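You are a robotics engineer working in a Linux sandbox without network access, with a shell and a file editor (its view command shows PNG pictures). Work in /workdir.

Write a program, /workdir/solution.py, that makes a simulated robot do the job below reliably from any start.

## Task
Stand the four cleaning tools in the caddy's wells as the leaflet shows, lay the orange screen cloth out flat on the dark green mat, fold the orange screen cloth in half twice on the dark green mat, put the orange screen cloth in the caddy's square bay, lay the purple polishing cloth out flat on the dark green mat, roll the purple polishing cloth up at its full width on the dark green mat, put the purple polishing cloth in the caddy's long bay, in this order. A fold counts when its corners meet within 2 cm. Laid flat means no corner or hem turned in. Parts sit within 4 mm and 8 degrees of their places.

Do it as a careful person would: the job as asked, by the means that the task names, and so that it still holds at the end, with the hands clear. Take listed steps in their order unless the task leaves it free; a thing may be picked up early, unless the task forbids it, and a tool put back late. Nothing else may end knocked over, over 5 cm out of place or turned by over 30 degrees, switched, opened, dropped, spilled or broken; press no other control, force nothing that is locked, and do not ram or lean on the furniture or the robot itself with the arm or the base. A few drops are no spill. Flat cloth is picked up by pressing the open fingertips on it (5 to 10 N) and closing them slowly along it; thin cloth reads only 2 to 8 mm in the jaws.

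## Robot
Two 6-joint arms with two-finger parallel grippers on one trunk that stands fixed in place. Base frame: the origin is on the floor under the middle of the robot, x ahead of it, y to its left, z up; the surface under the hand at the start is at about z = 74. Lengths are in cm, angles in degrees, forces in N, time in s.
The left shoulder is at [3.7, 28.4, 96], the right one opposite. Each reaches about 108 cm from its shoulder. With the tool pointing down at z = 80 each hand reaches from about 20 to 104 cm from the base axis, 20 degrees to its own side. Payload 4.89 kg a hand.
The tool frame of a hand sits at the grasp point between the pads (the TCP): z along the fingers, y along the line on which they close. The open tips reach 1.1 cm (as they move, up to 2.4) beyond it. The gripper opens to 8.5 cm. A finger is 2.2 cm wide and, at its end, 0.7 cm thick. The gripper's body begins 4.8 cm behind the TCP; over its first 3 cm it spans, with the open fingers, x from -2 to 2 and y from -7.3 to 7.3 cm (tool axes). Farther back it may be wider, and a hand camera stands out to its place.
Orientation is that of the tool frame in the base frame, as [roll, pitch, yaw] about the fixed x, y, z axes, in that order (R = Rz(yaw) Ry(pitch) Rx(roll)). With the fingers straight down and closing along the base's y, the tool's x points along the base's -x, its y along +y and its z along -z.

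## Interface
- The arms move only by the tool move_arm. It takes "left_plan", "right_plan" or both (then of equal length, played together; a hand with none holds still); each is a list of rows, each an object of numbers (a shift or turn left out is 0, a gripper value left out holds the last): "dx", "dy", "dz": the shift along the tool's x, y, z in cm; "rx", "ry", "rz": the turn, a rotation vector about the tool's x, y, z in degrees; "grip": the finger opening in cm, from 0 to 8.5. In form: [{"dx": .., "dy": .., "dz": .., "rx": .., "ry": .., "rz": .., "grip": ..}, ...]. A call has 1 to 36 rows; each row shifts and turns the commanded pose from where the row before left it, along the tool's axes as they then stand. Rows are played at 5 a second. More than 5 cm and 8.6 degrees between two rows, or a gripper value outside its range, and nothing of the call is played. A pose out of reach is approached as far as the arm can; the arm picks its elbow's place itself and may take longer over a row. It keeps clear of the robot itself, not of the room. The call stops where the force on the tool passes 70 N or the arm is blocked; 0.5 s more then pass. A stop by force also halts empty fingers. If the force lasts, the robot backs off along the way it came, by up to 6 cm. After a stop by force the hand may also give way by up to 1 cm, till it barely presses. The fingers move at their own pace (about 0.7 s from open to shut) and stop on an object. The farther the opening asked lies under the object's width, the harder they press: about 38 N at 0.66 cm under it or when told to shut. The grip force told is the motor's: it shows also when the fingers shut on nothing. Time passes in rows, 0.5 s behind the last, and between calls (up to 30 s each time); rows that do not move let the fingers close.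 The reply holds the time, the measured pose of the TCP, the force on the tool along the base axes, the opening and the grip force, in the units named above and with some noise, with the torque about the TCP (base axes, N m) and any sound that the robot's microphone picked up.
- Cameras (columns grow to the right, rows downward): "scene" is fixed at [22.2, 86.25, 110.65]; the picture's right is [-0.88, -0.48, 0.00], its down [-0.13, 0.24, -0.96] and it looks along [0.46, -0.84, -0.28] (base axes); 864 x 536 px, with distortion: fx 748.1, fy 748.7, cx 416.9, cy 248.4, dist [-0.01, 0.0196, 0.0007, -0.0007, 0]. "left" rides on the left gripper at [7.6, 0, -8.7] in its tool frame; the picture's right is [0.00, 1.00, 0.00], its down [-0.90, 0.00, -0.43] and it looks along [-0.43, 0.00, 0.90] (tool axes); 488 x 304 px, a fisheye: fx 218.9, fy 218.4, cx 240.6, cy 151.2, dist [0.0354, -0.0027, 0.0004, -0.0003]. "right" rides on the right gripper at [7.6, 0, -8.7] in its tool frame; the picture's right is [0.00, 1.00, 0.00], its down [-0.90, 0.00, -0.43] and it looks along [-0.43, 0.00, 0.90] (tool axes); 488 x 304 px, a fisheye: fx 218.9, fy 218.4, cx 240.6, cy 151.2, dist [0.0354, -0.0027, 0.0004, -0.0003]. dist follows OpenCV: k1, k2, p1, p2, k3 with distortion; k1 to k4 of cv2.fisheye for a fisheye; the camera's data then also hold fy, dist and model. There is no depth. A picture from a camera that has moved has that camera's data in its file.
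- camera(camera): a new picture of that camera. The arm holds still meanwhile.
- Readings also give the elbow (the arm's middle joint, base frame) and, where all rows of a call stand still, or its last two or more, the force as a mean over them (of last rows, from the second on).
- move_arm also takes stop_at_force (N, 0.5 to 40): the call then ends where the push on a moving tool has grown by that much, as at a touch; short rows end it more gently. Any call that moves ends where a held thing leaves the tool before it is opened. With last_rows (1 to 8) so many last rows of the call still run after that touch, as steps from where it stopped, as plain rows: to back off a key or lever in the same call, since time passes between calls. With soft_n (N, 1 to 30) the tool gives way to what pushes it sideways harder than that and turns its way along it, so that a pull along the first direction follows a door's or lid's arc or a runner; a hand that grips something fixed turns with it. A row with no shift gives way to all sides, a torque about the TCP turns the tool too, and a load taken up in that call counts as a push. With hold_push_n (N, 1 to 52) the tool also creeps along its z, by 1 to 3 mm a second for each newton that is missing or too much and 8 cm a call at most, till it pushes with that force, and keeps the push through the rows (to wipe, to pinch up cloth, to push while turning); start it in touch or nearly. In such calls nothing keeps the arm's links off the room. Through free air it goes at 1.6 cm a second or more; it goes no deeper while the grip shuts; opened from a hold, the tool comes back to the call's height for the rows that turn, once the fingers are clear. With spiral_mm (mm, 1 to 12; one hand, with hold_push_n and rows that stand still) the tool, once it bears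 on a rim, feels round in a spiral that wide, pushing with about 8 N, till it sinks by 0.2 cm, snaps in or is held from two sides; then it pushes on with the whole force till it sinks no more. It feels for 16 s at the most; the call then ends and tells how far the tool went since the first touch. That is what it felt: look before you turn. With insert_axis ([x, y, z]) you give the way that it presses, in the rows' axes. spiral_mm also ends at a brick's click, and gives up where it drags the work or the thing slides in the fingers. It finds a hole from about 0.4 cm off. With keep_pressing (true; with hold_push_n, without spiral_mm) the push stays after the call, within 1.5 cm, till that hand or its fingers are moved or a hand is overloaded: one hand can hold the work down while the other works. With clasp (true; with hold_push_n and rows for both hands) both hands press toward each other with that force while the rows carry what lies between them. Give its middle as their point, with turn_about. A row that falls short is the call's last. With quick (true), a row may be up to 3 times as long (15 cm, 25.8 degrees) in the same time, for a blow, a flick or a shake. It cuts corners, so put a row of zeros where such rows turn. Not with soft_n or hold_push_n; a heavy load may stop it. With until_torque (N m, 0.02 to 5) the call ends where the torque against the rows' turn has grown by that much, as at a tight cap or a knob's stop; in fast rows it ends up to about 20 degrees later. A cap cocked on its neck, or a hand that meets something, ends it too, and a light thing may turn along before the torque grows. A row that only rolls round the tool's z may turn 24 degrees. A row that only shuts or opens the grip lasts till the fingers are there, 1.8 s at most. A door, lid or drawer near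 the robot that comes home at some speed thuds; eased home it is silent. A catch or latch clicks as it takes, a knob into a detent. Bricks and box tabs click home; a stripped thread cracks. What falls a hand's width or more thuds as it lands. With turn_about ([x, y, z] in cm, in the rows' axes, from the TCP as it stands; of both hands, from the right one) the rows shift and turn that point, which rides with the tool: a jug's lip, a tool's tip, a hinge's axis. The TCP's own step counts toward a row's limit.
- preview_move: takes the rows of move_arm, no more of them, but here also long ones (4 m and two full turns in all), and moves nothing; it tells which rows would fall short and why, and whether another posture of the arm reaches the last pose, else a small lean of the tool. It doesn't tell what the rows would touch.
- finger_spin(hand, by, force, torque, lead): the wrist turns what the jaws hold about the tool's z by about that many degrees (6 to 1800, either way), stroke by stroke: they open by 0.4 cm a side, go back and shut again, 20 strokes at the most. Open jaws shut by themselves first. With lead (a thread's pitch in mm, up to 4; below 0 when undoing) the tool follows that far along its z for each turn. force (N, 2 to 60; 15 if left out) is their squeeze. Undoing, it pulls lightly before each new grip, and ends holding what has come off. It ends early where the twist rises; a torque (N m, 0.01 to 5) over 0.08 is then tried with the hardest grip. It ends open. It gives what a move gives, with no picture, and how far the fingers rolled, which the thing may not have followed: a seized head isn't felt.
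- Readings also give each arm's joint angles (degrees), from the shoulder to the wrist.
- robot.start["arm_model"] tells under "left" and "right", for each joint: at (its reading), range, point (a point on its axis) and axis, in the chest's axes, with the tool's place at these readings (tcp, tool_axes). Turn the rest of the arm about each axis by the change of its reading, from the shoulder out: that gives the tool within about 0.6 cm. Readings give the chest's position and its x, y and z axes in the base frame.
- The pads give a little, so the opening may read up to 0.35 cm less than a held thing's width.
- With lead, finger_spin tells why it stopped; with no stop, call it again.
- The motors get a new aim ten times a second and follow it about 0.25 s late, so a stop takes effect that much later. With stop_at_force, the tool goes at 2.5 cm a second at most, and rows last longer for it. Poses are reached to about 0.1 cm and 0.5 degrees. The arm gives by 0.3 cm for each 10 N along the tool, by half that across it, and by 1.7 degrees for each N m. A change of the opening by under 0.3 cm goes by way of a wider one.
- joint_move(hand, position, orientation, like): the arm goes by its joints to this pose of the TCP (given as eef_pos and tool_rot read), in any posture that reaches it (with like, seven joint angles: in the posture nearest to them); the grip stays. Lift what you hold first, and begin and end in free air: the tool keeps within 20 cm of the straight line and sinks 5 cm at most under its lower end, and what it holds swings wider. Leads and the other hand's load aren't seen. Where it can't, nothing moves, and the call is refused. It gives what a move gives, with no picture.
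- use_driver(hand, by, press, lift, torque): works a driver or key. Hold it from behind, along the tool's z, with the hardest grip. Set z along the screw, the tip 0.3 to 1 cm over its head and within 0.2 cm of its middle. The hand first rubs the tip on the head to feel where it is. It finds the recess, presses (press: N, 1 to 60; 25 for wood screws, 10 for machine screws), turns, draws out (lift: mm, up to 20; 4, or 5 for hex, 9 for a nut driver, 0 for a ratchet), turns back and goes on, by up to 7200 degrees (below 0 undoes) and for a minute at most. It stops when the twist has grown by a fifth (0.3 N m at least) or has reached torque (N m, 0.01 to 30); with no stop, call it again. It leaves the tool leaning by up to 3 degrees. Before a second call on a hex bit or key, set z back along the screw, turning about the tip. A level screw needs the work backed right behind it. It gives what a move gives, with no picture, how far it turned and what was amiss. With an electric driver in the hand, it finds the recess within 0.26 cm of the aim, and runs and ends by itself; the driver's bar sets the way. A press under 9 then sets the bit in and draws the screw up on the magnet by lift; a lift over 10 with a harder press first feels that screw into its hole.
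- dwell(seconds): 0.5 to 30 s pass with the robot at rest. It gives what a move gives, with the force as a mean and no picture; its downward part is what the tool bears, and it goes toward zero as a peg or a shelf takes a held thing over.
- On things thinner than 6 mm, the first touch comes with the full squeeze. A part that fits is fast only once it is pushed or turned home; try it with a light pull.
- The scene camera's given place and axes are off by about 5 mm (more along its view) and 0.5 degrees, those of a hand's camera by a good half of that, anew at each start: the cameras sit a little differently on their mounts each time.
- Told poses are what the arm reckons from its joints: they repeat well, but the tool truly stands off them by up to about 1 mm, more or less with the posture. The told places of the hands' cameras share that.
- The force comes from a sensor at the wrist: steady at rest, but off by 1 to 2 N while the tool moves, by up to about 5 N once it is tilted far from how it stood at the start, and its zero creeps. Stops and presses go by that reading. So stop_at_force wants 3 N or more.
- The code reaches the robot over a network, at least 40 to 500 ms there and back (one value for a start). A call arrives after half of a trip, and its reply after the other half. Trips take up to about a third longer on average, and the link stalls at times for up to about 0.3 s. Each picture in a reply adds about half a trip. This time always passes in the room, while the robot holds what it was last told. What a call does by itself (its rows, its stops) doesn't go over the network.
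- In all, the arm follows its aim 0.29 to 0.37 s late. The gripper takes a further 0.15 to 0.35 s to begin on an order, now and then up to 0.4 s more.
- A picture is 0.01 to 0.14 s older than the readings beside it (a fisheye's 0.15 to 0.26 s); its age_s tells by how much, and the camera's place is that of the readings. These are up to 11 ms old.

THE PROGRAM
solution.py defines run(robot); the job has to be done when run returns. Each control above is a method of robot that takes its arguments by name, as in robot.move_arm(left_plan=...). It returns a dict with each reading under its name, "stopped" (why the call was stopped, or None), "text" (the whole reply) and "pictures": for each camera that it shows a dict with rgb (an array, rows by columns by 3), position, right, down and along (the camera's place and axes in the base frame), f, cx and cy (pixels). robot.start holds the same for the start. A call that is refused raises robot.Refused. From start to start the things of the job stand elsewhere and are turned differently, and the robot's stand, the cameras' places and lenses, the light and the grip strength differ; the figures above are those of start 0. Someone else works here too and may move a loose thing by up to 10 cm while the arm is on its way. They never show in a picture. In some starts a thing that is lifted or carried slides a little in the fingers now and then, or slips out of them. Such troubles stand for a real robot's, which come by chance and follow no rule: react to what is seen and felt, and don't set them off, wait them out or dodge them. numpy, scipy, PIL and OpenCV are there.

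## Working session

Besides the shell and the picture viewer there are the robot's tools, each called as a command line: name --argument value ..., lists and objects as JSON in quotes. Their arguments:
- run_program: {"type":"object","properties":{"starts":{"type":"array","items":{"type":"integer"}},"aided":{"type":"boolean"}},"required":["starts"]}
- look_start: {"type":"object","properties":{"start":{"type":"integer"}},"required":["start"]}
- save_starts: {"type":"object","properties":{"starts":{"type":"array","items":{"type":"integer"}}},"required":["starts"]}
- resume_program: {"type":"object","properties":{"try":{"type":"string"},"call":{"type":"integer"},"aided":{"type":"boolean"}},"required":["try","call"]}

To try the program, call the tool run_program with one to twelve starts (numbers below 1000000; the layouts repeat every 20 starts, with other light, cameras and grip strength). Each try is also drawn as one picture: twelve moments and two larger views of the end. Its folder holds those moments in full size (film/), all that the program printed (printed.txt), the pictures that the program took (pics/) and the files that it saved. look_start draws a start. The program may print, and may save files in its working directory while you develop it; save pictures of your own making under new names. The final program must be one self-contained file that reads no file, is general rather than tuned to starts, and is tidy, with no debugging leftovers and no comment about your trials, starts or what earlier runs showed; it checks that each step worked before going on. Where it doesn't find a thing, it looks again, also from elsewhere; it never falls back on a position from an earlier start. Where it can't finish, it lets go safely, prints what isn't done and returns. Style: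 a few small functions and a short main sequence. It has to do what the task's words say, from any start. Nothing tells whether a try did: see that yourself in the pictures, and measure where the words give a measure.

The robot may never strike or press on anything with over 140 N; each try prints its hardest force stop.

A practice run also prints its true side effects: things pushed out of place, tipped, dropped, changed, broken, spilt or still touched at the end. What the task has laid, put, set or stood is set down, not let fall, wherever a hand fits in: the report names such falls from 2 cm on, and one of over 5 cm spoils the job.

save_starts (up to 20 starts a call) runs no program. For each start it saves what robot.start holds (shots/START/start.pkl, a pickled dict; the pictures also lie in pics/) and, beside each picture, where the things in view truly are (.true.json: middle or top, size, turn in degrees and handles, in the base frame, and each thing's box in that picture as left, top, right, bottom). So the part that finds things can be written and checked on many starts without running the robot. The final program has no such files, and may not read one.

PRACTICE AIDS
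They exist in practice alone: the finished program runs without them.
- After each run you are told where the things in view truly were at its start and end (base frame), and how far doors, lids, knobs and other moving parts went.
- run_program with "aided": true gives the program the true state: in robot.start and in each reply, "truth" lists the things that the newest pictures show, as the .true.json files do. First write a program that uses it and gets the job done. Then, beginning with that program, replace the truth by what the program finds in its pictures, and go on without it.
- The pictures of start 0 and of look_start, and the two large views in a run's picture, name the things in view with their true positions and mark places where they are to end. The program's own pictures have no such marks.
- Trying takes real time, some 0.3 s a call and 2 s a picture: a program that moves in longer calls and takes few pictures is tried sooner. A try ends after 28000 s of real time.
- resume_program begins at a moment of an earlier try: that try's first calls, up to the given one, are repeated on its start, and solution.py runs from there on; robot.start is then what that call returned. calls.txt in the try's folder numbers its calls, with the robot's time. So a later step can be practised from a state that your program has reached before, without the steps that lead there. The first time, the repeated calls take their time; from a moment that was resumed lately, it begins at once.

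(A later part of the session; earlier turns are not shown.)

```bash
cd /workdir; cat src/70_fold.py; cat src/main_f.py 2>/dev/null || cat main_f.py; cat src/dbg.py 2>/dev/null || cat dbg.py
```

```text
# ---------------------------------------------------------------- folding and rolling

HALF = ORANGE.size[0] / 2


def box_of(points):
    """The corners, anticlockwise from the far right one, of the rectangle that an outline follows."""
    yaw = wrap(cv2.minAreaRect(points.astype(np.float32))[2], 90)
    low, high = np.percentile(turned(points, -yaw), [4, 96], axis=0)
    return turned((low + high) / 2 + ROUND * (high - low) / 2, yaw)


def extent(box):
    """How far a box reaches away from the robot, and across."""
    return np.array([dist(box[1], box[2]), dist(box[0], box[1])])


def folded_to(points, size, slack):
    """Whether the outline is a full rectangle of that size, with no layer sticking out by more than slack."""
    box = box_of(points)
    excess = extent(box) - size
    return excess.min() > -1.2 and excess.max() < slack and gaps(points, box).max() < slack + 0.5


def withdraw(rig, hands, opening, mat):
    """Opens the fingers as they rise, and draws them back out of the cloth."""
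    if max(fingertip(rig, h)[2] for h in hands) > TABLE + 5:
        return put_down(rig, hands, mat)
    rig.move({h: [Pose(rig.pos(h) + UP * opening * 0.35, grip=opening), Pose(), Pose(),
                  Pose(rig.pos(h) + UP * opening * 0.5 + rig.rot(h).apply([0, 0, -3.5]))] for h in hands}, speed=6)
    lift_off(rig, hands, 8)


def fold_over(rig, side, target, shares, mat):
    """Takes a side of the cloth at some shares of its length, lays it on the opposite side and smooths it down."""
    def grips_on(edge, shift):
        yaw = wrap(bearing(edge[1] - edge[0]) + 45, 180) - 45
        return {h: Grip(edge[0] + share * (edge[1] - edge[0]) + shift, yaw) for h, share in shares.items()}

    out, hem, way = outward(side), VAR['hem'], dist(side.mean(0), target.mean(0))
    goals = grips_on(target[::-1], out * (hem - 0.3))
    if pinch(rig, grips_on(side, out * (0.8 - hem) / 2), hem + 0.8, out):
        peek(rig, ORANGE, 'pinch', shares)  #DEV
        starts = {h: fingertip(rig, h)[:2] for h in shares}
        arc = ((0, 1.5), (0.15, 0.2 * way), (0.4, 0.33 * way), (0.6, 0.33 * way), (0.95, 0.16 * way), (1, 1.0))
        if carry(rig, [{h: Grip(at(starts[h] + (g.place - starts[h]) * s, TABLE + height), g.yaw, -out * VAR['tilt'] * s)
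                        for h, g in goals.items()} for s, height in arc], speed=8):
            peek(rig, ORANGE, 'low', shares)  #DEV
            if VAR['tilt']:
                withdraw(rig, shares, 3, mat)
            else:
                slide_fingers(rig, shares, -out, hem + 2, 3)
                lift_off(rig, shares, 5)
            peek(rig, ORANGE, 'set', shares)  #DEV
            iron(rig, grips_on(target[::-1], 0), -out)
            snap(rig, ORANGE, 'ironed')  #DEV
            shares = {h: 0.05 + 0.9 * (s > 0.6) + 0.05 * (len(shares) == 1) for h, s in shares.items()}  #DEV
            iron(rig, grips_on(target[::-1], 0), -out)  #DEV
            snap(rig, ORANGE, 'ironed2')  #DEV
    put_down(rig, HANDS, mat)


def fold_twice(rig, points, mat):
    """Folds the flat cloth's far half onto the near, then the right half onto the left. Gives the outline, or None."""
    first, second = VAR['along']
    for size, held, shares in (((HALF, 2 * HALF), 0, {"left": 1 - first, "right": first}), ((HALF, HALF), 3, {"left": second})):
        sides = sides_of(np.array([sharp_corner(points, corner) for corner in box_of(points)]))
        fold_over(rig, sides[held], sides[held - 2], shares, mat)
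        points = find_cloth(rig, ORANGE, mat, middle_of(points))
        say(rig, 'ACT', 'folded', extent(box_of(points)), gaps(points, box_of(points)), tfold(rig))  #DEV
        if not folded_to(points, size, FOLD_SLACK[0]):
            return None
    return points


def swing(rig, grips, shift, tilt, rest, peak=0.35):
    """Carries what the hands have pinched over the cloth, tipping the wrists that way. Tells whether it is still held."""
    starts, length = {h: fingertip(rig, h)[:2] for h in grips}, np.linalg.norm(shift)
    return carry(rig, [{h: Grip(at(starts[h] + shift * s, TABLE + rest + peak * length * max(np.sin(np.pi * s), 0) ** 0.7), g.yaw,
                                np.multiply(g.lean, 1 - s) + unit(shift) * tilt * s) for h, g in grips.items()}
                       for s in (0.05, 0.15, 0.3, 0.5, 0.7, 0.85, 0.95, 1)], speed=10)


def roll_ends(rig, rear, out):
    """Looks down with both hands. Gives their grips on the roll's far side, and the cloth's length from there."""
    rig.move({h: tips_at(h, at(g.place - out * 5, TABLE + 13), g.yaw)._replace(grip=8) for h, g in rear.items()})
    grips, lengths = dict(rear), []
    for hand, grip in rear.items():
        view = rig.look(hand)
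        seen = within(Frame(grip.place, bearing(out)), view.patch(largest(view.colour(*PURPLE.colour))))
        along = seen[abs(seen[:, 1]) < 2.5, 0]
        near, far = np.percentile(along, [0.5, 99.5]) if len(along) else (0, 0)
        grips[hand] = grip._replace(place=grip.place + out * far)
        lengths.append(far - near)
    say(rig, 'ends', np.array(lengths), np.array([g.place[0] for g in grips.values()]))  #DEV
    return grips, max(lengths)


def roll_up(rig, points, mat):
    """Turns the far hem in, then turns the roll over and over towards the robot. Gives its outline, or None."""
    box = box_of(points)
    out, rolled = outward(box[:2]), 0.0
    rear = pair_of_grips(*box[:2].mean(0) + np.outer([7.1, -7.1], turned(out, 90)))
    for _ in range(11):
        inset, opening = VAR['roll'][:2] if rolled > 2 else (2.1, 3.8)
        grips = {h: Grip(g.place - out * inset, g.yaw, out * min(rolled / 14, 1) * VAR['roll'][2]) for h, g in rear.items()}
        if pinch(rig, grips, opening):
            if rolled > 15:
                rig.move({h: Pose(rig.pos(h) + at(out * 2, 0.4)) for h in HANDS}, speed=6)
            shift = np.interp(np.mean([rig.width(h) for h in HANDS]), [0.3, 0.6], VAR['roll'][3:]) if rolled > 2 else 4.2
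            swing(rig, grips, -out * min(shift, 5.5 + rolled / 8), 56, 1.5 + rolled / 25)
        withdraw(rig, HANDS, 2.5 + rolled / 25, mat)
        snap(rig, PURPLE, 'flip')  #DEV
        rear, length = roll_ends(rig, rear, out)
        rolled = PURPLE.size[0] - length
        if length < 8 or rear["left"].place[0] < mat.centre[0] - 9:
            break
    points = find_cloth(rig, PURPLE, mat, mat.centre)
    thickness, width = extent(box_of(points))
    say(rig, 'ACT', 'rolled', float(thickness), float(width))  #DEV
    return points if thickness < 8 and width > PURPLE.size[1] - 2 else None


# ---------------------------------------------------------------- putting the cloths in the caddy

def standing_tools(caddy):
    return np.vstack([tool_balls(tool, standing(placed(caddy, tool.well), FLOOR)) for tool in TOOLS])


def ease(path, caddy, opening):
    """How well the right hand gets through some stations over the caddy."""
    poses = [tips_at("right", *grip)._replace(grip=opening) for grip in path]
    forced = max(dist(lean_and_yaw(pose.rot)[:2], turned(grip.lean, 90)) for pose, grip in zip(poses, path))
    room = min(clearance(pose, standing_tools(caddy)) for pose in poses)
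    return min(room, 1.5) - forced / 10 - abs(path[0].yaw) / 200 - 9 * (abs(path[0].yaw) > 145)


def in_bay(rig, cloth, caddy, bay, mat):
    """The cloth's outline in the bay's own frame, if all of it lies in the bay."""
    frame = Frame(placed(caddy, bay.middle), caddy.yaw)
    points, _ = spot_cloth(look_down(rig, "right", frame.centre, 40), cloth, mat, FLOOR + 1.5)
    say(rig, 'ACT', 'bay', None if points is None else abs(within(frame, points)).max(0), tfold(rig))  #DEV
    if points is not None and (abs(within(frame, points)) < np.divide(bay.size, 2) + 0.6).all():
        return within(frame, points)


def trail_in(rig, grip, out, path, caddy, bay, turns):
    """Lifts the cloth by the end that the right hand holds and lays it in a bay, its loose end first."""
    def stations(way, middle):
        yaw = wrap(grip.yaw + bearing(way) - bearing(out))
        return [Grip(at(middle + way * ahead, FLOOR + height), yaw, way * tilt) for ahead, height, tilt in path]

    up = stations(out, fingertip(rig, "right")[:2] - out * path[-1][0])[::-1]
    down = max((stations(heading(caddy.yaw + turn), placed(caddy, bay.middle)) for turn in turns), key=lambda s: ease(s, caddy, 4))
    if carry(rig, [{"right": g} for g in up + down[:1]], speed=12):
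        snap(rig, ORANGE if bay is SQUARE_BAY else PURPLE, 'over')  #DEV
        carry(rig, [{"right": g} for g in down], speed=7)
        snap(rig, ORANGE if bay is SQUARE_BAY else PURPLE, 'low')  #DEV
        return True


def lift_in(rig, grip, caddy, bay, turns):
    """Carries the cloth that the right hand holds by its middle over a bay and lowers it in."""
    def stations(turn):
        return [Grip(at(placed(caddy, bay.middle), FLOOR + height), wrap(caddy.yaw + turn)) for height in (22, 7, 1)]

    down = max(map(stations, turns), key=lambda s: ease(s, caddy, 7))
    up = [Grip(at(grip.place, TABLE + height), grip.yaw) for height in (3, 22)]
    if carry(rig, [{"right": g} for g in up + down[:2]], speed=12) or rig.asked["right"] > 0:
        snap(rig, ORANGE if bay is SQUARE_BAY else PURPLE, 'over')  #DEV
        carry(rig, [{"right": down[2]}], speed=4)
        snap(rig, ORANGE if bay is SQUARE_BAY else PURPLE, 'low')  #DEV
        return True


def stow_packet(rig, points, caddy, mat):
    """Takes the folded cloth by its four corners, so that they stay together, and lays it in the square bay."""
    box = np.roll(box_of(points), -VAR['loose'], 0)
    out, turns = unit(box[0] - box[2]), (45, 135, -135, -45)
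    if VAR['stow'] in 'XY':
        grip = Grip(box.mean(0), wrap(bearing(box[1] - box[0]) + 90 * (VAR['stow'] == 'Y') + 30, 180) - 30)
        if pinch(rig, {"right": grip}, OPEN):
            peek(rig, ORANGE, 'clamp', ["right"])  #DEV
            if lift_in(rig, grip, caddy, SQUARE_BAY, (0, 90, 180, 270)):
                slide_fingers(rig, ["right"], (0, 0), OPEN, 5)
                lift_off(rig, ["right"])
        put_down(rig, ["right"], mat)
    else:
        if VAR['stow'] == 'S':
            grip, opening, way, back = Grip(box[0] - out * 3.2, wrap(bearing(out), 180)), 7, (0, 0), 15.8
        elif VAR['stow'] == 'D':
            grip, opening, way, back = Grip(box[0] - out * 2.5, wrap(bearing(out) + 90, 180)), 6, out, 14
        else:
            out, turns = outward(box[[3, 0]]), (0, 90, 180, 270)
            grip, opening, way, back = Grip(box[[3, 0]].mean(0) - out * 1.5, wrap(bearing(out) + 90, 180)), 4.6, out, 10.2
        half = 9.5 if back > 12 else 6.9
        if pinch(rig, {"right": grip}, opening, way):
            peek(rig, ORANGE, 'clamp', ["right"])  #DEV
            start, end = -half - 0.5, back - half
            path = ((start, back + 16, -15), (start, back + 1, -15), (start + 0.3 * back, 0.85 * back, -20), (end - 0.25 * back, 0.4 * back, -15), (end, 0.8, 0))
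            side = rig.rot("right").inv().apply(at(way, 0))
            if trail_in(rig, grip, out, path, caddy, SQUARE_BAY, turns):
                slide_fingers(rig, ["right"], rig.rot("right").apply(side)[:2], opening - 0.8, 4)
                lift_off(rig, ["right"])
        put_down(rig, ["right"], mat)
    snap(rig, ORANGE, 'set')  #DEV
    points = in_bay(rig, ORANGE, caddy, SQUARE_BAY, mat)
    return points is not None and folded_to(points, (HALF, HALF), 2.0)


def stow_roll(rig, points, caddy, mat):
    """Takes the roll near one end and lays it along the long bay."""
    box = box_of(points)
    out, ahead = unit(box[0] - box[1]), VAR['ahead']
    grip, back = Grip(box.mean(0) + out * ahead, bearing(out)), 12.4 + ahead
    if not ahead:
        touch(rig, {"right": grip}, OPEN)
        slide_fingers(rig, ["right"], (0, 0), VAR['gentle'], 4)
        snap(rig, PURPLE, 'clamp')  #DEV
        lift_in(rig, grip, caddy, LONG_BAY, (90, -90))
    elif pinch(rig, {"right": grip}, OPEN):
        snap(rig, PURPLE, 'clamp')  #DEV
        path = ((-9, back + 15, -20), (-9, back + 1, -20), (-4, 0.8 * back, -20), (ahead - 3, 0.35 * back, -15), (ahead + 0.5, 0.8, 0))
        trail_in(rig, grip, out, path, caddy, LONG_BAY, (90, -90))
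    withdraw(rig, ["right"], 5, mat)
    snap(rig, PURPLE, 'set')  #DEV
    points = in_bay(rig, PURPLE, caddy, LONG_BAY, mat)
    return points is not None and np.ptp(points[:, 1]) > PURPLE.size[1] - 2.5


def guarded(f):
    try: f()
    except Exception:
        import traceback; log('CRASH',traceback.format_exc())
def fake_caddy(c,bay,yaw): return Frame(c-turned(bay.middle,yaw),yaw)
def main(robot):
    rig=Rig(robot); FOLD_SLACK[0]=4; END=820
    mat,views=survey(rig)
    travel(rig, {"left": resting("left", mat)})
    caddy = find_caddy(rig, mat.centre + [3, -47]); k=which(caddy)
    VAR.update(dict(zip(('along','hem','tilt'),[((.2,.5),2.6,0),((.2,.5),2.6,48),((.07,.3),2.2,48),((.12,.38),3.6,48)][k%4])),loose=2,rub=(2,4)[k//2%2],
               roll=[(1.6,4.4,8,7.5,5),(1.1,3.5,8,7.2,5.8)][k//3%2]); say(rig,k,VAR)
    caddy=stand_tools(rig,mat,caddy,views); say(rig,'TOOLS done')
    pickle.dump((rig.mount,tuple(mat),tuple(caddy)),open('state.pkl','wb'))
    def dump(P):
        park(rig,'left',mat); pinch(rig,{'right':Grip(P.mean(0),0)},7)
        travel(rig,{'right':reachable('right',at(placed(caddy,SQUARE_BAY.middle),TABLE+8),facing())},TABLE+34); let_go(rig,'right',8.5)
    def corners(): return np.array(rig.truth[ORANGE.name]['own_corners'])
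    def orange():
        LIMIT[0]=END; near=mat.centre+[-7,33]; P=None
        while P is None:
            P=lay_flat(rig,ORANGE,mat,near); say(rig,'FLAT',area(P)/np.prod(ORANGE.size)); near=mat.centre
            if rig.state['clock']>END+25 or area(P)<0.93*np.prod(ORANGE.size): return
            P=fold_twice(rig,P,mat)
        park(rig,'left',mat)
        order=['XYS','YDX','SXE','EYS','XEY','DYS'][k%6]
        for i,v in enumerate(order):
            K=corners(); last=i==2 or rig.state['clock']>END+40 or (i and dist(K[:,None],K).max()>5)
            VAR.update(stow=v,loose=int(np.argmin(dist(box_of(P),K.mean(0)[:2]))))
            say(rig,'STOWED',v,stow_packet(rig,P,caddy if last else fake_caddy(work_place(ORANGE,mat),SQUARE_BAY,0),mat),tfold(rig))
            if last: break
            P=spot_cloth(rig.look('right'),ORANGE,mat)[0]
    def purple():
        LIMIT[0]=END-50
        P=lay_flat(rig,PURPLE,mat,mat.centre+[16,32]); say(rig,'FLAT',area(P)/np.prod(PURPLE.size))
        if area(P)<0.9*np.prod(PURPLE.size) or np.ptp(P[:,0])<30 or rig.state['clock']>END-20: return
        P=roll_up(rig,P,mat)
        if P is None: P=find_cloth(rig,PURPLE,mat,mat.centre)
        park(rig,'left',mat)
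        if extent(box_of(P))[0]>11: return dump(P)
        for i,(a,g) in enumerate([[(0,2.6),(0,1.8),(6,0)],[(0,2.1),(9.5,0),(6,0)]][k//3%2]):
            last=i==2 or rig.state['clock']>END+40; VAR.update(ahead=a,gentle=g)
            say(rig,'STOWED',a,g,stow_roll(rig,P,caddy if last else fake_caddy(work_place(ORANGE,mat),LONG_BAY,0),mat))
            if last: break
            P=spot_cloth(rig.look('right'),PURPLE,mat)[0]
    for f in ((purple,orange) if k%3==0 else (orange,purple)):
        if rig.state['clock']<END-150: guarded(f)

# ---- DEV ONLY
import time, pickle, json
_T0=time.time()
def log(*a):
    with open('log.txt','a') as o: print(*a,file=o)
_move,_look=Rig.play,Rig.look
def _m(self,rows,**o):
    r=_move(self,rows,**o)
    if r and 'as much as was asked' not in r: log('   STOP',self.state['clock'],r)
    for l in self.state['text'].split('\n'):
        if not l.startswith(('clock','left_','right_','chest','left joints','right joints','stopped','stops so far')): log('   TXT',self.state['clock'],l[:250])
    return r
Rig.play=_m
_N=[0]
def _l(self,hand):
    if hand!="scene": self.settle()
    r=self.robot.camera(camera=hand); p=r['pictures'][hand]
    if r.get('truth'):
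        self.truth=getattr(self,'truth',{}); self.truth.update({t['name']:t for t in r['truth']})
    import sys
    f=sys._getframe(1); names=[]
    while f and len(names)<4:
        if not f.f_code.co_name.startswith('<'): names.append(f.f_code.co_name)
        f=f.f_back
    with open('looks.jsonl','a') as o:
        o.write(json.dumps(dict(n=_N[0],cloth=getattr(self,'cloth',''),hand=hand,clock=self.state['clock'],by=names,position=[float(x) for x in p['position']],mount=[float(x) for x in self.mount.get(hand,[])],width=self.state.get(hand+'_grip_width'),pos=self.state.get(hand+'_eef_pos'),rot=self.state.get(hand+'_tool_rot'),truth=r.get('truth')))+'\n')
    _N[0]+=1
    return View(p,self.mount[hand],Pose(self.pos(hand),self.rot(hand),self.width(hand))) if hand!='scene' else None
Rig.look=_l
def say(rig,*a):
    log(f"[{rig.state['clock']:.0f}s/{time.time()-_T0:.0f} p{_N[0]}]",*[np.round(x,2).tolist() if isinstance(x,(np.ndarray,float)) else x for x in a])
def init_truth(rig):
    rig.truth={t['name']:t for t in rig.robot.start.get('truth',[])}
def terr(rig,name,p):
    t=getattr(rig,'truth',{}).get(name)
    return '' if not t else f"true-est {np.round(np.array(t['centre'][:2])-p[:2],2)} z {t.get('foot_top_z')} tilt {t.get('tilt')}"
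def tcloth(rig,c):
    t=getattr(rig,'truth',{}).get(c.name)
    if not t: return ''
    K=np.array(t['own_corners']); return f"T {np.round(dist(K,np.roll(K,1,0)),1)} top {t['top_z']-74:.1f} open {t['lies_open']}"
def run(robot):
    try: main(robot)
    except Exception:
        import traceback; log('CRASH',traceback.format_exc())
LIMIT=[9999]
STATE={}
FOLD_SLACK=[1.5]
SNAPS=[True]
def snap(rig,c,tag=''):
    if not SNAPS[0]: return
    rig.cloth=c.name; rig.settle(); rig.look('scene'); t=getattr(rig,'truth',{}).get(c.name)
    say(rig,'SNAP',tag,*((np.array(t['own_corners']),t['top_z']) if t else ()),[rig.width(h) for h in HANDS])
def tfold(rig):
    t=getattr(rig,'truth',{}).get(ORANGE.name)
    if not t: return ''
    K=np.array(t['own_corners']); D=np.sort(dist(K[:,None],K)[np.triu_indices(4,1)]); return f"TF {np.round(D,1)} top {t['top_z']-74:.1f}"
def resume(robot,k):
    rig=Rig(robot); m,mat,cad=STATE[k]; rig.mount={h:np.array(v) for h,v in m.items()}; mat=Frame(np.array(mat[0]),mat[1]); rig.table_edge=mat.centre[0]-21.5
    return rig,mat,Frame(np.array(cad[0]),cad[1])
VAR={'hem':2.8,'along':(.2,.5),'loose':2,'tilt':48,'stow':'D','rub':2,'ahead':6,'gentle':2,'roll':(1.6,4.4,8,7.5,5)}
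def peek(rig,c,tag,hands=HANDS):
    if not SNAPS[0]: return
    snap(rig,c,tag)
    for h in hands: rig.look(h); say(rig,'PEEK',tag)
CAD=[(68.2,-45,48),(79.8,-43.9,26),(73.5,-53.9,-83),(65,-50.5,-11),(78.3,-47,3),(81.5,-47.1,-174),(56.6,-46.6,-126),(61,-35.4,-109),(62.7,-36.7,-172),(72.6,-38.5,42),(77.5,-52,75),(78.9,-41,-127),(73.7,-50.7,-88),(70.4,-39.9,13),(67,-48.9,-104),(67,-50.6,-172),(59.9,-47.3,106),(67.1,-54,70),(72.4,-34.1,-95),(57.8,-54,-96)]
def which(caddy): return int(np.argmin(dist(np.array(CAD)*[1,1,.3],[*caddy.centre,caddy.yaw*.3])))
```

```bash
cd /workdir; cat src/40_tools.py
```

```text
# ---------------------------------------------------------------- looking round

def spare_reach(hand, pos, rot):
    """How much farther the arm could stretch at this pose; negative if it doesn't get there."""
    axes = rot.as_matrix()
    wrist = pos - 24.2 * axes[:, 2] - at(BASE[hand], 96)
    azimuth = bearing(wrist) + SIDE[hand] * np.degrees(np.arcsin(12.3 / max(np.hypot(*wrist[:2]), 13)))
    across = at(heading(azimuth + 90), 0)
    link = unit(np.cross(axes[:, 2], across))
    if link @ axes[:, 0] > 0.97:            # the last joint is at its end
        return -10.0
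    return 81.0 - np.linalg.norm(wrist - across * (wrist @ across) - 10 * link)


def reachable(hand, pos, rot):
    """The pose, drawn towards the arm's base as far as it takes to reach it."""
    pos = np.array(pos, float)
    for _ in range(40):
        if spare_reach(hand, pos, rot) > 1:
            break
        pos[:2] -= unit(pos[:2] - BASE[hand])
    return Pose(pos, rot)


def travel(rig, goals, height=TRAVEL):
    """Takes hands up, across and down to their poses."""
    paths = {}
    for hand, goal in goals.items():
        start = rig.pos(hand)
        paths[hand] = [Pose(at(start, max(start[2], height))),
                       Pose(at(goal.pos, max(goal.pos[2], height)), goal.rot, goal.grip), Pose(goal.pos)]
    return rig.move(paths)


def resting(hand, mat):
    return Pose(at(mat.centre + [-8, 42 * SIDE[hand]], TABLE + 30), facing(), OPEN)


def look_from(rig, hand, xy, height, yaw=0.0, lean=10.0):
    travel(rig, {hand: reachable(hand, at(xy, TABLE + height), facing(yaw, lean))._replace(grip=OPEN)})
    return rig.look(hand)


def survey(rig):
    """Finds the mat and trues the hand cameras on its edges. Gives its frame and the views taken."""
    rough = None
    for fallback in ((62, 0), (50, -12), (75, 12), (50, 12), (75, -12)):
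        seen = np.vstack([view.patch(largest(green(view))) for view in map(rig.look, HANDS)])
        middle = np.percentile(seen, [2, 98], axis=0).mean(0) if len(seen) > 2000 else np.array(fallback, float)
        travel(rig, {"left": resting("left", Frame(middle, 0)),
                     "right": Pose(at(middle - [0, 8], TABLE + 38), facing(0, 10), OPEN)})
        views = {hand: [rig.look(hand)] for hand in HANDS}
        rough = spot_mat(views["right"][0])
        if rough:
            break
    if not rough:
        raise Failed("the mat was not found")
    for x, y, height, yaw, lean in ((-9, 19, 22, -25, 0), (12, 20, 23, 35, 15), (0, 28, 26, -75, 5)):
        travel(rig, {h: reachable(h, at(rough[0].centre + [x, y * SIDE[h]], TABLE + height), facing(yaw * SIDE[h], lean))
                     for h in HANDS})
        for hand in HANDS:
            views[hand].append(rig.look(hand))
    rig.mount, mat, _ = calibrate(views, *rough)
    return mat, views["right"] + views["left"]


def find_caddy(rig, near):
    """The caddy's frame, from a view of the right hand straight over it."""
    for shift in ((0, 0), (0, 0), (-12, 0), (12, 0), (0, -15), (0, 15)):
        caddy = spot_caddy(look_from(rig, "right", np.add(near, shift), 26), np.add(near, shift))
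        if caddy and dist(caddy.centre, np.add(near, shift)) > 8:
            caddy = spot_caddy(look_from(rig, "right", caddy.centre, 26), caddy.centre)
        if caddy:
            return caddy
    raise Failed("the caddy was not found")


# ---------------------------------------------------------------- standing the tools in their wells

CARRY = 14.3                 # a carried tool's foot is this high over the table, above the other tools


def hand_balls(opening):
    """Balls (x, y, z, radius in the tool frame) that enclose the fingers, the gripper and its camera."""
    half, tip = opening / 2, tip_reach(opening)
    fingers = [(0, half + 0.6, tip - 1.2, 1.2), (0, half + 0.8, tip - 3, 1.4), (0, half + 1.8, -2.8, 1.9),
               (0, half / 2 + 3.4, -6.5, 2.1)]
    return np.array(fingers + [(x, -y, z, r) for x, y, z, r in fingers]
                    + [(0, 0, -11, 4.3), (0, 0, -16, 4.5), (0, 0, -22, 5.5), (8.3, 0, -10.2, 2.8)])


def tool_balls(tool, stance):
    return np.array([(*(stance.foot + height * stance.axis), radius) for _, profile in tool.parts
                     for height, radius in [*profile, np.mean(profile, 0)]])


def clearance(pose, obstacles):
    """The gap between the hand at a pose and the nearest of some balls."""
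    balls = hand_balls(pose.grip)
    middles = pose.pos + pose.rot.apply(balls[:, :3])
    return np.min(dist(middles[:, None], obstacles[:, :3]) - balls[:, 3:] - obstacles[:, 3], initial=9.0)


def best_turn(hand, point, rot, opening, obstacles):
    """The roomiest way to hold the hand, turned about the vertical, at a point and above it; and its merit."""
    def merit(turn):
        pose = Pose(point, Rotation.from_euler("z", turn, degrees=True) * rot, opening)
        room = min(clearance(pose._replace(pos=point + UP * rise), obstacles) for rise in (0, 3))
        reach = min(spare_reach(hand, point + UP * rise, pose.rot) for rise in (0, CARRY))
        yaw = abs(lean_and_yaw(pose.rot)[3])
        return min(room, 2.0) + 2 * min(reach, 0) - yaw / 200 - 9 * (yaw > 150), pose
    return max(map(merit, range(0, 360, 10)), key=lambda option: option[0])


def plan_grasp(tool, stance, well, obstacles):
    """The right hand's pose to take a standing tool: upright if reach allows, else leaning."""
    options = []
    for lean in (0, -12, -24, -36, -45):
        merit, pose = best_turn("right", stance.foot + UP * tool.hold, facing(0, lean), tool.width + 2.4, obstacles)
        onward, _ = best_turn("right", at(well, FLOOR + tool.hold), pose.rot, tool.width + 1.2, obstacles)
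        options.append((min(merit, onward) + lean / 30, pose))
    return max(options, key=lambda option: option[0])[1]


def holding(held, rot, foot):
    """The hand's pose that brings the foot of the held tool to a point."""
    return Pose(foot - rot.apply(held.foot), rot)


def let_go(rig, hand, opening):
    rig.grip(hand, opening, rows=3)
    rig.move({hand: reachable(hand, at(rig.pos(hand), max(rig.pos(hand)[2], TABLE + 17)), rig.rot(hand))})


def lift_tool(rig, tool, stance, grasp):
    """Comes down on a tool, grips and lifts it. Gives its stance in the tool frame, or None."""
    over = grasp.pos + UP * (length(tool) + 2.8 - tool.hold if stance.axis[2] else 5)
    travel(rig, {"right": grasp._replace(pos=over)}, TABLE + 16.5)
    rig.move({"right": grasp}, stop_at_force=5)
    if dist(rig.pos("right"), grasp.pos) < 0.8:
        rig.grip("right", min(tool.width, 2 * girth(tool)) - 1.2, rows=4)
        back = rig.rot("right").inv()
        held = Stance(back.apply(stance.foot - rig.pos("right")) * [1, 0, 1], back.apply(stance.axis))
        say(rig, 'width', rig.width("right"))  #DEV
        if abs(rig.width("right") - tool.width) < 0.9:
            high = reachable("right", grasp.pos + UP * CARRY, grasp.rot)
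            if not rig.move({"right": [Pose(grasp.pos + UP), high]}, speed=15):
                return held
    let_go(rig, "right", grasp.grip)
    return None


def after_sliding(rig, view, tool, held):
    """The held tool's stance in the tool frame as the hand's camera shows it, or None if it is gone."""
    pos, rot = rig.pos("right"), rig.rot("right")
    likeness = Likeness(tool, [view], pos)
    score, slide = max((likeness(Stance(pos + rot.apply(held.foot - s * held.axis), rot.apply(held.axis))), s)
                       for s in np.arange(-1, 6, 0.2))
    say(rig, 'slide', float(slide), float(score)) if abs(slide) > 0.5 or score < 0.55 else 0  #DEV
    if score < 0.25:
        return None
    return held._replace(foot=held.foot - slide * held.axis) if slide > 0.7 else held


def take_tool(rig, tool, stance, well, obstacles):
    """Looks closely at a standing tool from two places and takes it, unless it has moved."""
    grasp = plan_grasp(tool, stance, well, obstacles)
    sideways = grasp.rot.apply([0, 1, 0])
    over = at(grasp.pos, TABLE + 16.5)
    aside = over + at(turned(sideways[:2], -90), 0) * 5 + sideways * np.copysign(7, sideways @ (rig.pos("right") - over))
    views = []
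    for place in (aside, over):
        travel(rig, {"right": reachable("right", place, grasp.rot)._replace(grip=OPEN)}, TABLE + 16.5)
        views.append(rig.look("right"))
    (seen, score), (last, _) = spot_standing(tool, views), spot_standing(tool, views[1:])
    if score < 0.35 or not last or max(dist(seen.foot, stance.foot), 3 * dist(seen.foot, last.foot)) > 2:
        say(rig, 'moved?', float(score), seen and seen.foot, last and last.foot)  #DEV
        return None
    stance = sharpened(tool, views, seen)
    say(rig, tool.name, float(score), terr(rig, tool.name, stance.foot))  #DEV
    return lift_tool(rig, tool, stance, grasp._replace(pos=stance.foot + UP * tool.hold))


def insert_tool(rig, tool, held, caddy, obstacles):
    """Carries the held tool to its well and lowers it in. Gives the caddy's frame as last seen."""
    for _ in range(4):
        seat = at(placed(caddy, tool.well), FLOOR + tool.hold)
        rot = best_turn("right", seat, rig.rot("right"), tool.width + 1.2, obstacles)[1].rot
        rot = Rotation.align_vectors([UP], [rot.apply(held.axis)])[0] * rot
        held = after_sliding(rig, rig.look("right"), tool, held)
        if not held or travel(rig, {"right": reachable("right", *holding(held, rot, at(caddy.centre, TABLE + CARRY))[:2])},
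                              TABLE + CARRY - rot.apply(held.foot)[2]):
            break
        view = rig.look("right")
        caddy, held = spot_caddy(view, caddy.centre) or caddy, after_sliding(rig, view, tool, held)
        well = placed(caddy, tool.well)
        if not held or rig.move({"right": [holding(held, rot, at(well, z)) for z in (TABLE + CARRY, WELL_RIM + 3)]}):
            break
        again, share = fit_rims(rig.look("right"), caddy)
        say(rig, 'over well', placed(again, tool.well) - well, float(share), terr(rig, tool.name, well))  #DEV
        if share > 0.4 and dist(placed(again, tool.well), well) < 0.4:
            mouth, bottom = (holding(held, rot, at(well, z)) for z in (WELL_RIM + 0.5, FLOOR - 0.5))
            rig.move({"right": [mouth, bottom]}, speed=2.2, stop_at_force=4)
            say(rig, 'down', rig.pos("right") - bottom.pos)  #DEV
            if rig.pos("right")[2] > bottom.pos[2] + 0.85 and rig.width("right") > tool.width - 0.9:
                rig.still("right", 3, hold_push_n=8, spiral_mm=4, insert_axis=rot.inv().apply(-UP).tolist())
                say(rig, 'spiral', rig.pos("right") - bottom.pos)  #DEV
            break
    else:
        set_tool_down(rig, tool, held, rig.rot("right"), standing(placed(caddy, SQUARE_BAY.middle), FLOOR))
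    let_go(rig, "right", tool.width + 1.2)
    return caddy


def seated(rig, tool, caddy):
    """Looks whether a tool stands on the floor of its well. Gives that and the caddy's frame."""
    for yaw in (0, 60, -60):
        view = look_from(rig, "right", placed(caddy, tool.well) - heading(yaw) * 3, 19, yaw, 0)
        caddy = spot_caddy(view, caddy.centre) or caddy
        well = placed(caddy, tool.well)
        likeness = Likeness(above(tool, WELL_RIM - FLOOR), [view], at(well, FLOOR + 7))
        score, rise = max((likeness(standing(well, FLOOR + z)), z) for z in (0, 1.5, 3))
        say(rig, 'seated', float(score), rise, terr(rig, tool.name, well))  #DEV
        if score > 0.3 and rise == 0:
            return True, caddy
    return False, caddy


def set_tool_down(rig, tool, held, rot, stance):
    pose = holding(held, rot, stance.foot)
    if not travel(rig, {"right": Pose(pose.pos + UP * 3, rot)}):
        rig.move({"right": Pose(pose.pos - UP, rot)}, speed=2, stop_at_force=4)
    let_go(rig, "right", 2 * girth(tool) + 2.5)


def raise_fallen(rig, tool, stance, mat, obstacles):
    """Stands a fallen tool up on a free spot; if it lies badly for that, lays it down better first."""
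    spots = grid(mat.centre - [4, 4], 10, 2).reshape(-1, 2)
    spot = max(spots, key=lambda p: min(dist(p, obstacles[:, :2]).min(), 17) - dist(p, (6, -42)) / 20)
    direction, opening = bearing(stance.axis), 2 * girth(tool) + 2.6
    grasp = Pose(at(stance.foot + stance.axis * (5 if girth(tool) > 2 else 6.5), TABLE + 2.7), facing(direction, 45), opening)
    easy = min(spare_reach("right", grasp.pos + UP * rise, grasp.rot) for rise in (0, CARRY)) > 0
    if easy and abs(direction) < 150 and clearance(grasp, obstacles) > 0.5:
        rot, goal = best_turn("right", at(spot, TABLE + 7), facing(0, -45), opening, obstacles)[1].rot, standing(spot)
    else:
        grasp = Pose(at(stance.foot + stance.axis * 4.5, TABLE + 2.6), facing(wrap(direction, 180)), opening)
        rot, goal = facing(wrap(direction, 180) - direction - 115), lying(tool, spot, -115)
    say(rig, 'fallen', tool.name, stance.foot, float(direction), goal.axis, terr(rig, tool.name, stance.foot + stance.axis * length(tool) / 2))  #DEV
    held = lift_tool(rig, tool, stance, grasp)
    if held:
        set_tool_down(rig, tool, held, rot, goal)


def find_tool(rig, tool, mat, near):
    """A tool's stance, from pairs of views: round where it was, then over the rest of the table."""
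    for place in (near, *(mat.centre + shift for shift in ((0, -22), (0, -50), (0, 5), (18, -8)))):
        stance = None
        for _ in range(2):
            stance = spot_tool(tool, [look_from(rig, "right", place[:2] + [2, side], 22) for side in (-7, 7)])
            if not stance or dist(stance.foot[:2], place[:2]) < 13:
                break
            place = stance.foot
        if stance:
            return stance
    raise Failed(f"the {tool.name} was not found")


def stand_tools(rig, mat, caddy, views):
    """Stands each tool in its well, in the leaflet's order. Gives the caddy's frame."""
    stances = {tool.name: spot_tool(tool, views) or find_tool(rig, tool, mat, mat.centre) for tool in TOOLS}
    for tool in TOOLS:
        for _ in range(8):
            stance = stances[tool.name]
            obstacles = np.vstack([tool_balls(t, stances[t.name]) for t in TOOLS if t is not tool])
            if stance.axis[2] == 0:
                raise_fallen(rig, tool, stance, mat, obstacles)
            elif held := take_tool(rig, tool, stance, placed(caddy, tool.well), obstacles):
                done, caddy = seated(rig, tool, insert_tool(rig, tool, held, caddy, obstacles))
                if done:
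                    stances[tool.name] = standing(placed(caddy, tool.well), FLOOR)
                    break
            stances[tool.name] = find_tool(rig, tool, mat, rig.pos("right"))
        else:
            raise Failed(f"the {tool.name} does not stand in its well")
    return caddy
```

```bash
cd /workdir; sed -n 1,90p src/30_caddy.py; cat dev.py; cat mx.py; cat op.py; cat sm.py; ls runs | tr '\n' ' '
```

```text
# ---------------------------------------------------------------- finding the caddy and the tools

CADDY_SIZE = np.array([25.9, 30.7])         # over the middles of its rims
RIM, WELL_RIM, FLOOR = TABLE + 2.7, TABLE + 3.4, TABLE + 0.4
DIVIDERS = [((4.55, -14.5), (4.55, 14.5)), ((-12.2, 2.55), (3.8, 2.55))]
Bay = namedtuple("Bay", "middle size")
SQUARE_BAY, LONG_BAY = Bay((-4.2, -6.4), (17.2, 17.6)), Bay((8.75, 0.0), (8.1, 30.4))

# A tool's parts are turned shapes: a colour and (height, radius) pairs. It is held at the height hold.
Tool = namedtuple("Tool", "name colour parts hold width well")
TOOLS = [                                   # in the leaflet's order, with the wells that it shows
    Tool("swab tube", (218, 18, 0.3, 1.0, 0.2),
         [("white", [(0, 1.25), (7, 1.25)]), ("own", [(7, 1.32), (8.3, 1.32), (8.5, 1.15)])],
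         7.3, 2.65, (-6.2, 5.4)),
    Tool("screen cleaner bottle", (179, 17, 0.35, 1.0, 0.18),
         [("own", [(0, 1.55), (0.4, 1.75), (3.6, 1.75)]), ("white", [(3.6, 1.77), (7.8, 1.77)]),
          ("own", [(7.8, 1.75), (8.3, 1.7), (9.2, 1.05), (9.5, 1.0)]), ("white", [(9.5, 1.1), (12.4, 1.1)])],
         8.3, 3.5, (-10.0, 12.4)),
    Tool("keyboard brush", (47, 6, 0.6, 1.0, 0.25),
         [("own", [(0, 0.8), (0.3, 0.87), (7.2, 0.87)]), ("metal", [(7.2, 0.87), (8.7, 0.87)]),
          ("dark", [(8.7, 0.9), (11.4, 1.18), (12.1, 0.8)])],
         10.8, 2.3, (2.0, 5.4)),
    Tool("air blower", (10, 7, 0.6, 1.0, 0.15),
         [("own", [(0, 1.5), (0.7, 1.9), (2, 2.2), (3.5, 2.28), (5, 2.15), (6.3, 1.85), (7.4, 1.35), (8, 0.8)]),
          ("dark", [(8, 0.62), (12.6, 0.3)])],
         8.2, 3.9, (-2.0, 11.8)),
]
Stance = namedtuple("Stance", "foot axis")


def climb(score, start, steps, rounds=6):
    """The arguments near start for which score is highest, and that score."""
    best, steps = np.array(start, float), np.array(steps, float)
    top = score(best)
    for _ in range(rounds):
        for _ in range(8):
            before = top
            for step in np.vstack([np.diag(steps), -np.diag(steps)]):
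                value = score(best + step)
                if value > top:
                    best, top = best + step, value
            if top == before:
                break
        steps /= 2
    return best, top


def grid(centre, half, step):
    marks = np.arange(-half, half + step / 2, step)
    return np.asarray(centre)[:2] + np.stack(np.meshgrid(marks, marks, indexing="ij"), -1)


def rim_marks():
    points, normals = outline(CADDY_SIZE, 0.7)
    inner = [np.linspace(a, b, int(dist(a, b) / 0.4)) for a, b in DIVIDERS]
    across = [np.tile(turned(unit(line[-1] - line[0]), 90), (len(line), 1)) for line in inner]
    return np.vstack([points, *inner]), np.vstack([normals, *across])


def fit_rims(view, caddy):
    """The caddy's frame fitted to the bright lines of its rims, and the share of them that was found."""
    points, normals = rim_marks()
    for reach in (12, 8, 6):
        lines = view.across(at(placed(caddy, points), RIM), turned(normals, caddy.yaw), reach)
        ridge = -ndimage.gaussian_filter1d(sample(view.rgb[..., 2], lines), 4.5, 1, order=2)[:, 12:-12]
        seen = sample(view.free, lines).min(1) > 0.9
        good = seen & (ridge.max(1) > 0.1)
        if good.sum() < 40:
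            return caddy, 0.0
        found = view.on_plane(lines[np.arange(len(lines)), ridge.argmax(1) + 12][good], RIM)
        fit = least_squares(lambda p: np.sum((within(Frame(p[:2], p[2]), found) - points[good]) * normals[good], 1),
                            [*caddy.centre, caddy.yaw], loss="cauchy", f_scale=reach ** 2 / 500)
        caddy = Frame(fit.x[:2], wrap(fit.x[2]))
    return caddy, np.sum(abs(fit.fun) < 0.13) / seen.sum()


def spot_caddy(view, near):
    """The caddy's frame, if the view shows it within some 20 cm of a place."""
    places = grid(near, 45, 0.5)
    greyness = view.colour(0, 180, 0, 0.2, 0.12, 0.8) * 1.0 - wooden(view)
    greyness = sample(greyness, view.pixels(at(places, RIM - 0.5)))
    guesses = []
    for yaw in range(0, 180, 3):
        beyond = (abs(turned(grid((0, 0), 23, 0.5), -yaw)) - CADDY_SIZE / 2).max(-1)
        pattern = np.select([beyond < 0.2, beyond < 2.5], [1.0, -1.5]).astype(np.float32)
        _, score, _, (column, row) = cv2.minMaxLoc(cv2.matchTemplate(greyness, pattern, cv2.TM_CCORR))
        guesses.append((score, Frame(places[row + 46, column + 46], yaw)))
    guess = max(guesses, key=lambda g: g[0])[1]
    caddy, share = max((fit_rims(view, Frame(guess.centre, guess.yaw + turn)) for turn in (0, 180)), key=lambda f: f[1])
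    return caddy if share > 0.6 else None
import json,cv2,numpy as np,glob,os,pickle
def load(p):
    d=json.load(open(p.replace('.png','.json')))
    for k in ('position','right','down','along','dist'): d[k]=np.array(d[k],float)
    d['rgb']=cv2.imread(p)[:,:,::-1].copy(); return d
def proj(pic,P):
    P=np.asarray(P,float); q=(P-pic['position'])@np.array([pic['right'],pic['down'],pic['along']]).T
    k=pic['dist']
    if pic['model']=='fisheye':
        r=np.hypot(q[...,0],q[...,1])+1e-9; t=np.arctan2(r,q[...,2]); t2=t*t
        s=t*(1+t2*(k[0]+t2*(k[1]+t2*(k[2]+t2*k[3]))))/r; x,y=q[...,0]*s,q[...,1]*s
    else:
        a,b=q[...,0]/q[...,2],q[...,1]/q[...,2]; r=a*a+b*b; s=1+r*(k[0]+r*(k[1]+r*k[4]))
        x=a*s+2*k[2]*a*b+k[3]*(r+2*a*a); y=b*s+k[2]*(r+2*b*b)+2*k[3]*a*b
    return np.stack([pic['cx']+pic['f']*x,pic['cy']+pic['fy']*y],-1)
def top(pic,c,half,z,res=0.05,yaw=0):
    """up = +x, left = +y"""
    g=np.arange(half,-half,-res); X,Y=np.meshgrid(g,g,indexing='ij'); a=np.radians(yaw)
    P=np.stack([c[0]+X*np.cos(a)-Y*np.sin(a),c[1]+X*np.sin(a)+Y*np.cos(a),0*X+z],-1)
    uv=proj(pic,P).astype(np.float32)
    return cv2.remap(pic['rgb'],uv[...,0],uv[...,1],cv2.INTER_CUBIC)
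def sheet(ims,cols,name='v/a.png',w=None,rgb=True,labels=None):
    if w: ims=[cv2.resize(i,(w,int(round(i.shape[0]*w/i.shape[1]))),interpolation=cv2.INTER_AREA) for i in ims]
    H=max(i.shape[0] for i in ims);W=max(i.shape[1] for i in ims)
    rows=-(-len(ims)//cols); o=np.zeros((rows*H,cols*W,3),np.uint8)
    for k,i in enumerate(ims):
        if i.ndim==2: i=np.dstack([i]*3)
        o[k//cols*H:k//cols*H+i.shape[0],k%cols*W:k%cols*W+i.shape[1]]=i
        if labels: cv2.putText(o,str(labels[k]),(k%cols*W+4,k//cols*H+H-6),0,.45,(255,0,0),1,cv2.LINE_AA)
    cv2.imwrite(name,o[:,:,::-1] if rgb else o)
def looks(run):
    """all looks of a run, in order, with their pictures"""
    L=[json.loads(l) for l in open(run+'/looks.jsonl')]
    F=[f for f in sorted(glob.glob(run+'/pics/*.png'),key=lambda f:int(os.path.basename(f).split('_')[0])) if not os.path.basename(f).startswith('000_')]
    F=F[len(F)-len(L):] if len(F)>len(L) else F
    for l,f in zip(L,F): l['file']=f
    return L
def lib(*parts):
    import types; m=types.ModuleType('s')
    for f in (parts or sorted(glob.glob('/workdir/src/[0-9]*.py'))): exec(compile(open(f).read(),f,'exec'),m.__dict__)
    return m
def view(S,l,mount=None):
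    return S.View(load(l['file']),np.array(l['mount']) if mount is None else mount,S.Pose(np.array(l['pos']),S.Rotation.from_euler('xyz',l['rot'],degrees=True),l['width']))
def u8(v): return np.clip(v.rgb,0,255).astype(np.uint8)
def tru(l): return {t['name']:t for t in l['truth'] or []}
np.set_printoptions(precision=2,suppress=True,linewidth=200)
def cloth_top(S,l,cloth,half=21,res=.14,marks=True,centre=None):
    v=view(S,l); P,whole=S.spot_cloth(v,cloth,S.Frame(np.array([55.,5]),0)); c=centre if centre is not None else (S.middle_of(P) if P is not None else v.eye[:2])
    G=S.grid(c,half,res)[::-1,::-1]; im=np.clip(S.sample(v.rgb,v.pixels(S.at(G,74.2)))*(1.1 if cloth is S.ORANGE else 1.5),0,255).astype(np.uint8)
    px=lambda p:tuple(np.round(((c+half-np.array(p)[:2])/res)[::-1]).astype(int).tolist())
    if marks and P is not None:
        for p in P[::3]: cv2.circle(im,px(p),0,(255,255,255))
        if S.area(P)>.6*np.prod(cloth.size):
            K=S.spread_corners(P,cloth.size); cv2.polylines(im,[np.array([px(k) for k in K])],True,(255,255,0))
    t=tru(l).get(cloth.name)
    if t:
        for k in t['own_corners']: cv2.circle(im,px(k),2,(0,255,0),-1)
    return im
import sys,re
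from dev import *
S=lib()
# mx.py run starts(comma) O|P w cols tagregex : looks with matching tags over several starts
c=S.ORANGE if sys.argv[3]=='O' else S.PURPLE; w=int(sys.argv[4]); n=int(sys.argv[5]); pat=re.compile(sys.argv[6])
ims=[];lab=[];H=int(os.environ.get('H',90))
for st in sys.argv[2].split(','):
  run=f'runs/{sys.argv[1]}_start{st}'
  A={}
  for m in re.finditer(r'p(\d+)\] (?:ACT |SNAP )?((?<=ACT )\S+|(?<=SNAP )\S+|FLAT|tail|next|taut|ends)',open(run+"/log.txt").read()): A[int(m[1])-(m[2]!="taut")]=m[2]
  for l in looks(run):
    if l.get('cloth')!=c.name or not pat.fullmatch(A.get(l['n'],'-')): continue
    if l['hand']=='scene':
        p=load(l['file']); t=tru(l).get(c.name)
        if not t: continue
        u,v=proj(p,t['centre']).astype(int); u=min(max(u,H),864-H); v=min(max(v,H),536-H)
        im=cv2.resize(np.clip(p['rgb']*1.4,0,255).astype(np.uint8)[v-H:v+H,u-H:u+H],(600,600),interpolation=cv2.INTER_CUBIC)
    else:
        h=float(os.environ.get('HALF',17 if c is S.ORANGE else 22)); im=cloth_top(S,l,c,half=h,res=h/200,marks=False)
    ims.append(im); lab.append(f"{st}:{l['n']} {A.get(l['n'],'')}")
sheet(ims,n,w=w,labels=lab)
import sys,re
from dev import *
S=lib(); ims=[];lab=[]; N=int(sys.argv[3])
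# op.py run starts n w : first n open/tail/lay top views per start
for s in sys.argv[2].split(','):
    run=f'runs/{sys.argv[1]}_start{s}'; T=open(run+'/log.txt').read()
    A={int(m[1])-1:m[2] for m in re.finditer(r'p(\d+)\] (?:ACT )?(open|tail \d+|lay|drag|apex|unfurl)',T)}
    W={}
    for m in re.finditer(r'p(\d+)\] pinched (\[.*?\])',T): W[int(m[1])-1]=m[2].replace('0.','.').replace(' ','')
    row=[l for l in looks(run) if l['n'] in A and l['hand']!='scene'][:N]
    for l in row+[row[-1]]*(N-len(row)):
        c=S.ORANGE if l['cloth'][0]=='o' else S.PURPLE; h=(19 if c is S.ORANGE else 23)*(0.7 if l is row[0] else 1)
        ims.append(cloth_top(S,l,c,half=h,res=h/130,marks=False)); lab.append(f"{s} {A[l['n']]} {W.get(l['n'],'')}")
sheet(ims,N*2 if N<6 else N,w=int(sys.argv[4]),labels=lab)
import sys,re,glob
# one-line-per-start summary
for d in sorted(glob.glob(f'runs/{sys.argv[1]}_*'),key=lambda d:int(d.split('start')[1])):
    o=[];last=''
    for l in open(d+'/log.txt'):
        m=re.match(r'\[(\d+)s/\d+ p(\d+)\] (.*)',l)
        if 'CRASH' in l or 'Error' in l or 'Failed:' in l: o.append(l.strip()[:80])
        if not m: continue
        t,p,r=m.groups()
        if r.startswith(('orange','purple')): w=r.split(); last=f"{w[1][1:-1]}/{w[2][1:] if w[2][0]=='0' else w[2]}"
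        elif r.startswith('ACT folded') or r.startswith('ACT bay'): o.append(r.split()[1]+re.sub(r'\s+',' ',(re.search(r'TF (\[.*\])',r) or [0,r[4:]])[1]))
        elif r.startswith('ACT rolled'): o.append(r[4:])
        elif r.startswith('ACT'): o.append(f"{last} {r.split()[1]}"); last=''
        elif r.startswith('ends'): o.append('/'.join(str(round(x)) for x in eval(r[5:r.index(']')+1])))
        elif r.startswith(('TOOLS','FLAT','STOWED','DONE','fallen','moved','slide')): o.append(f"{last} <{t}s p{p} {r[:12]}>"); last=''
    print(d.split('start')[1]+':',' '.join(o),f'END {t}')
002_start0 003_start0 003_start12 003_start19 003_start5 004_start1 004_start14 004_start16 004_start17 004_start6 004_start9 005_start0 005_start11 005_start2 005_start3 005_start5 005_start7 006_start0 006_start3 006_start4 006_start9 007_start0 007_start10 007_start4 007_start8 008_start0 008_start10 008_start4 008_start8 009_start0 010_start0 010_start10 010_start13 010_start4 010_start8 011_start0 011_start10 011_start15 011_start4 011_start8 012_start0 012_start10 012_start15 012_start4 012_start8 013_start0 013_start10 013_start13 013_start15 013_start4 013_start8 014_start8 015_start0 016_start8 017_start0 018_start8 019_start0 020_start8 021_start0 022_start8 023_start0 024_start8 025_start0 026_start8 027_start0 028_start0 028_start1 028_start10 028_start11 028_start2 028_start3 028_start4 028_start5 028_start6 028_start7 028_start8 028_start9 029_start8 030_start10 030_start11 030_start12 030_start13 030_start14 030_start15 030_start16 030_start17 030_start18 030_start19 030_start8 030_start9 031_start0 031_start1 031_start2 031_start3 031_start4 031_start5 031_start6 031_start7 
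```

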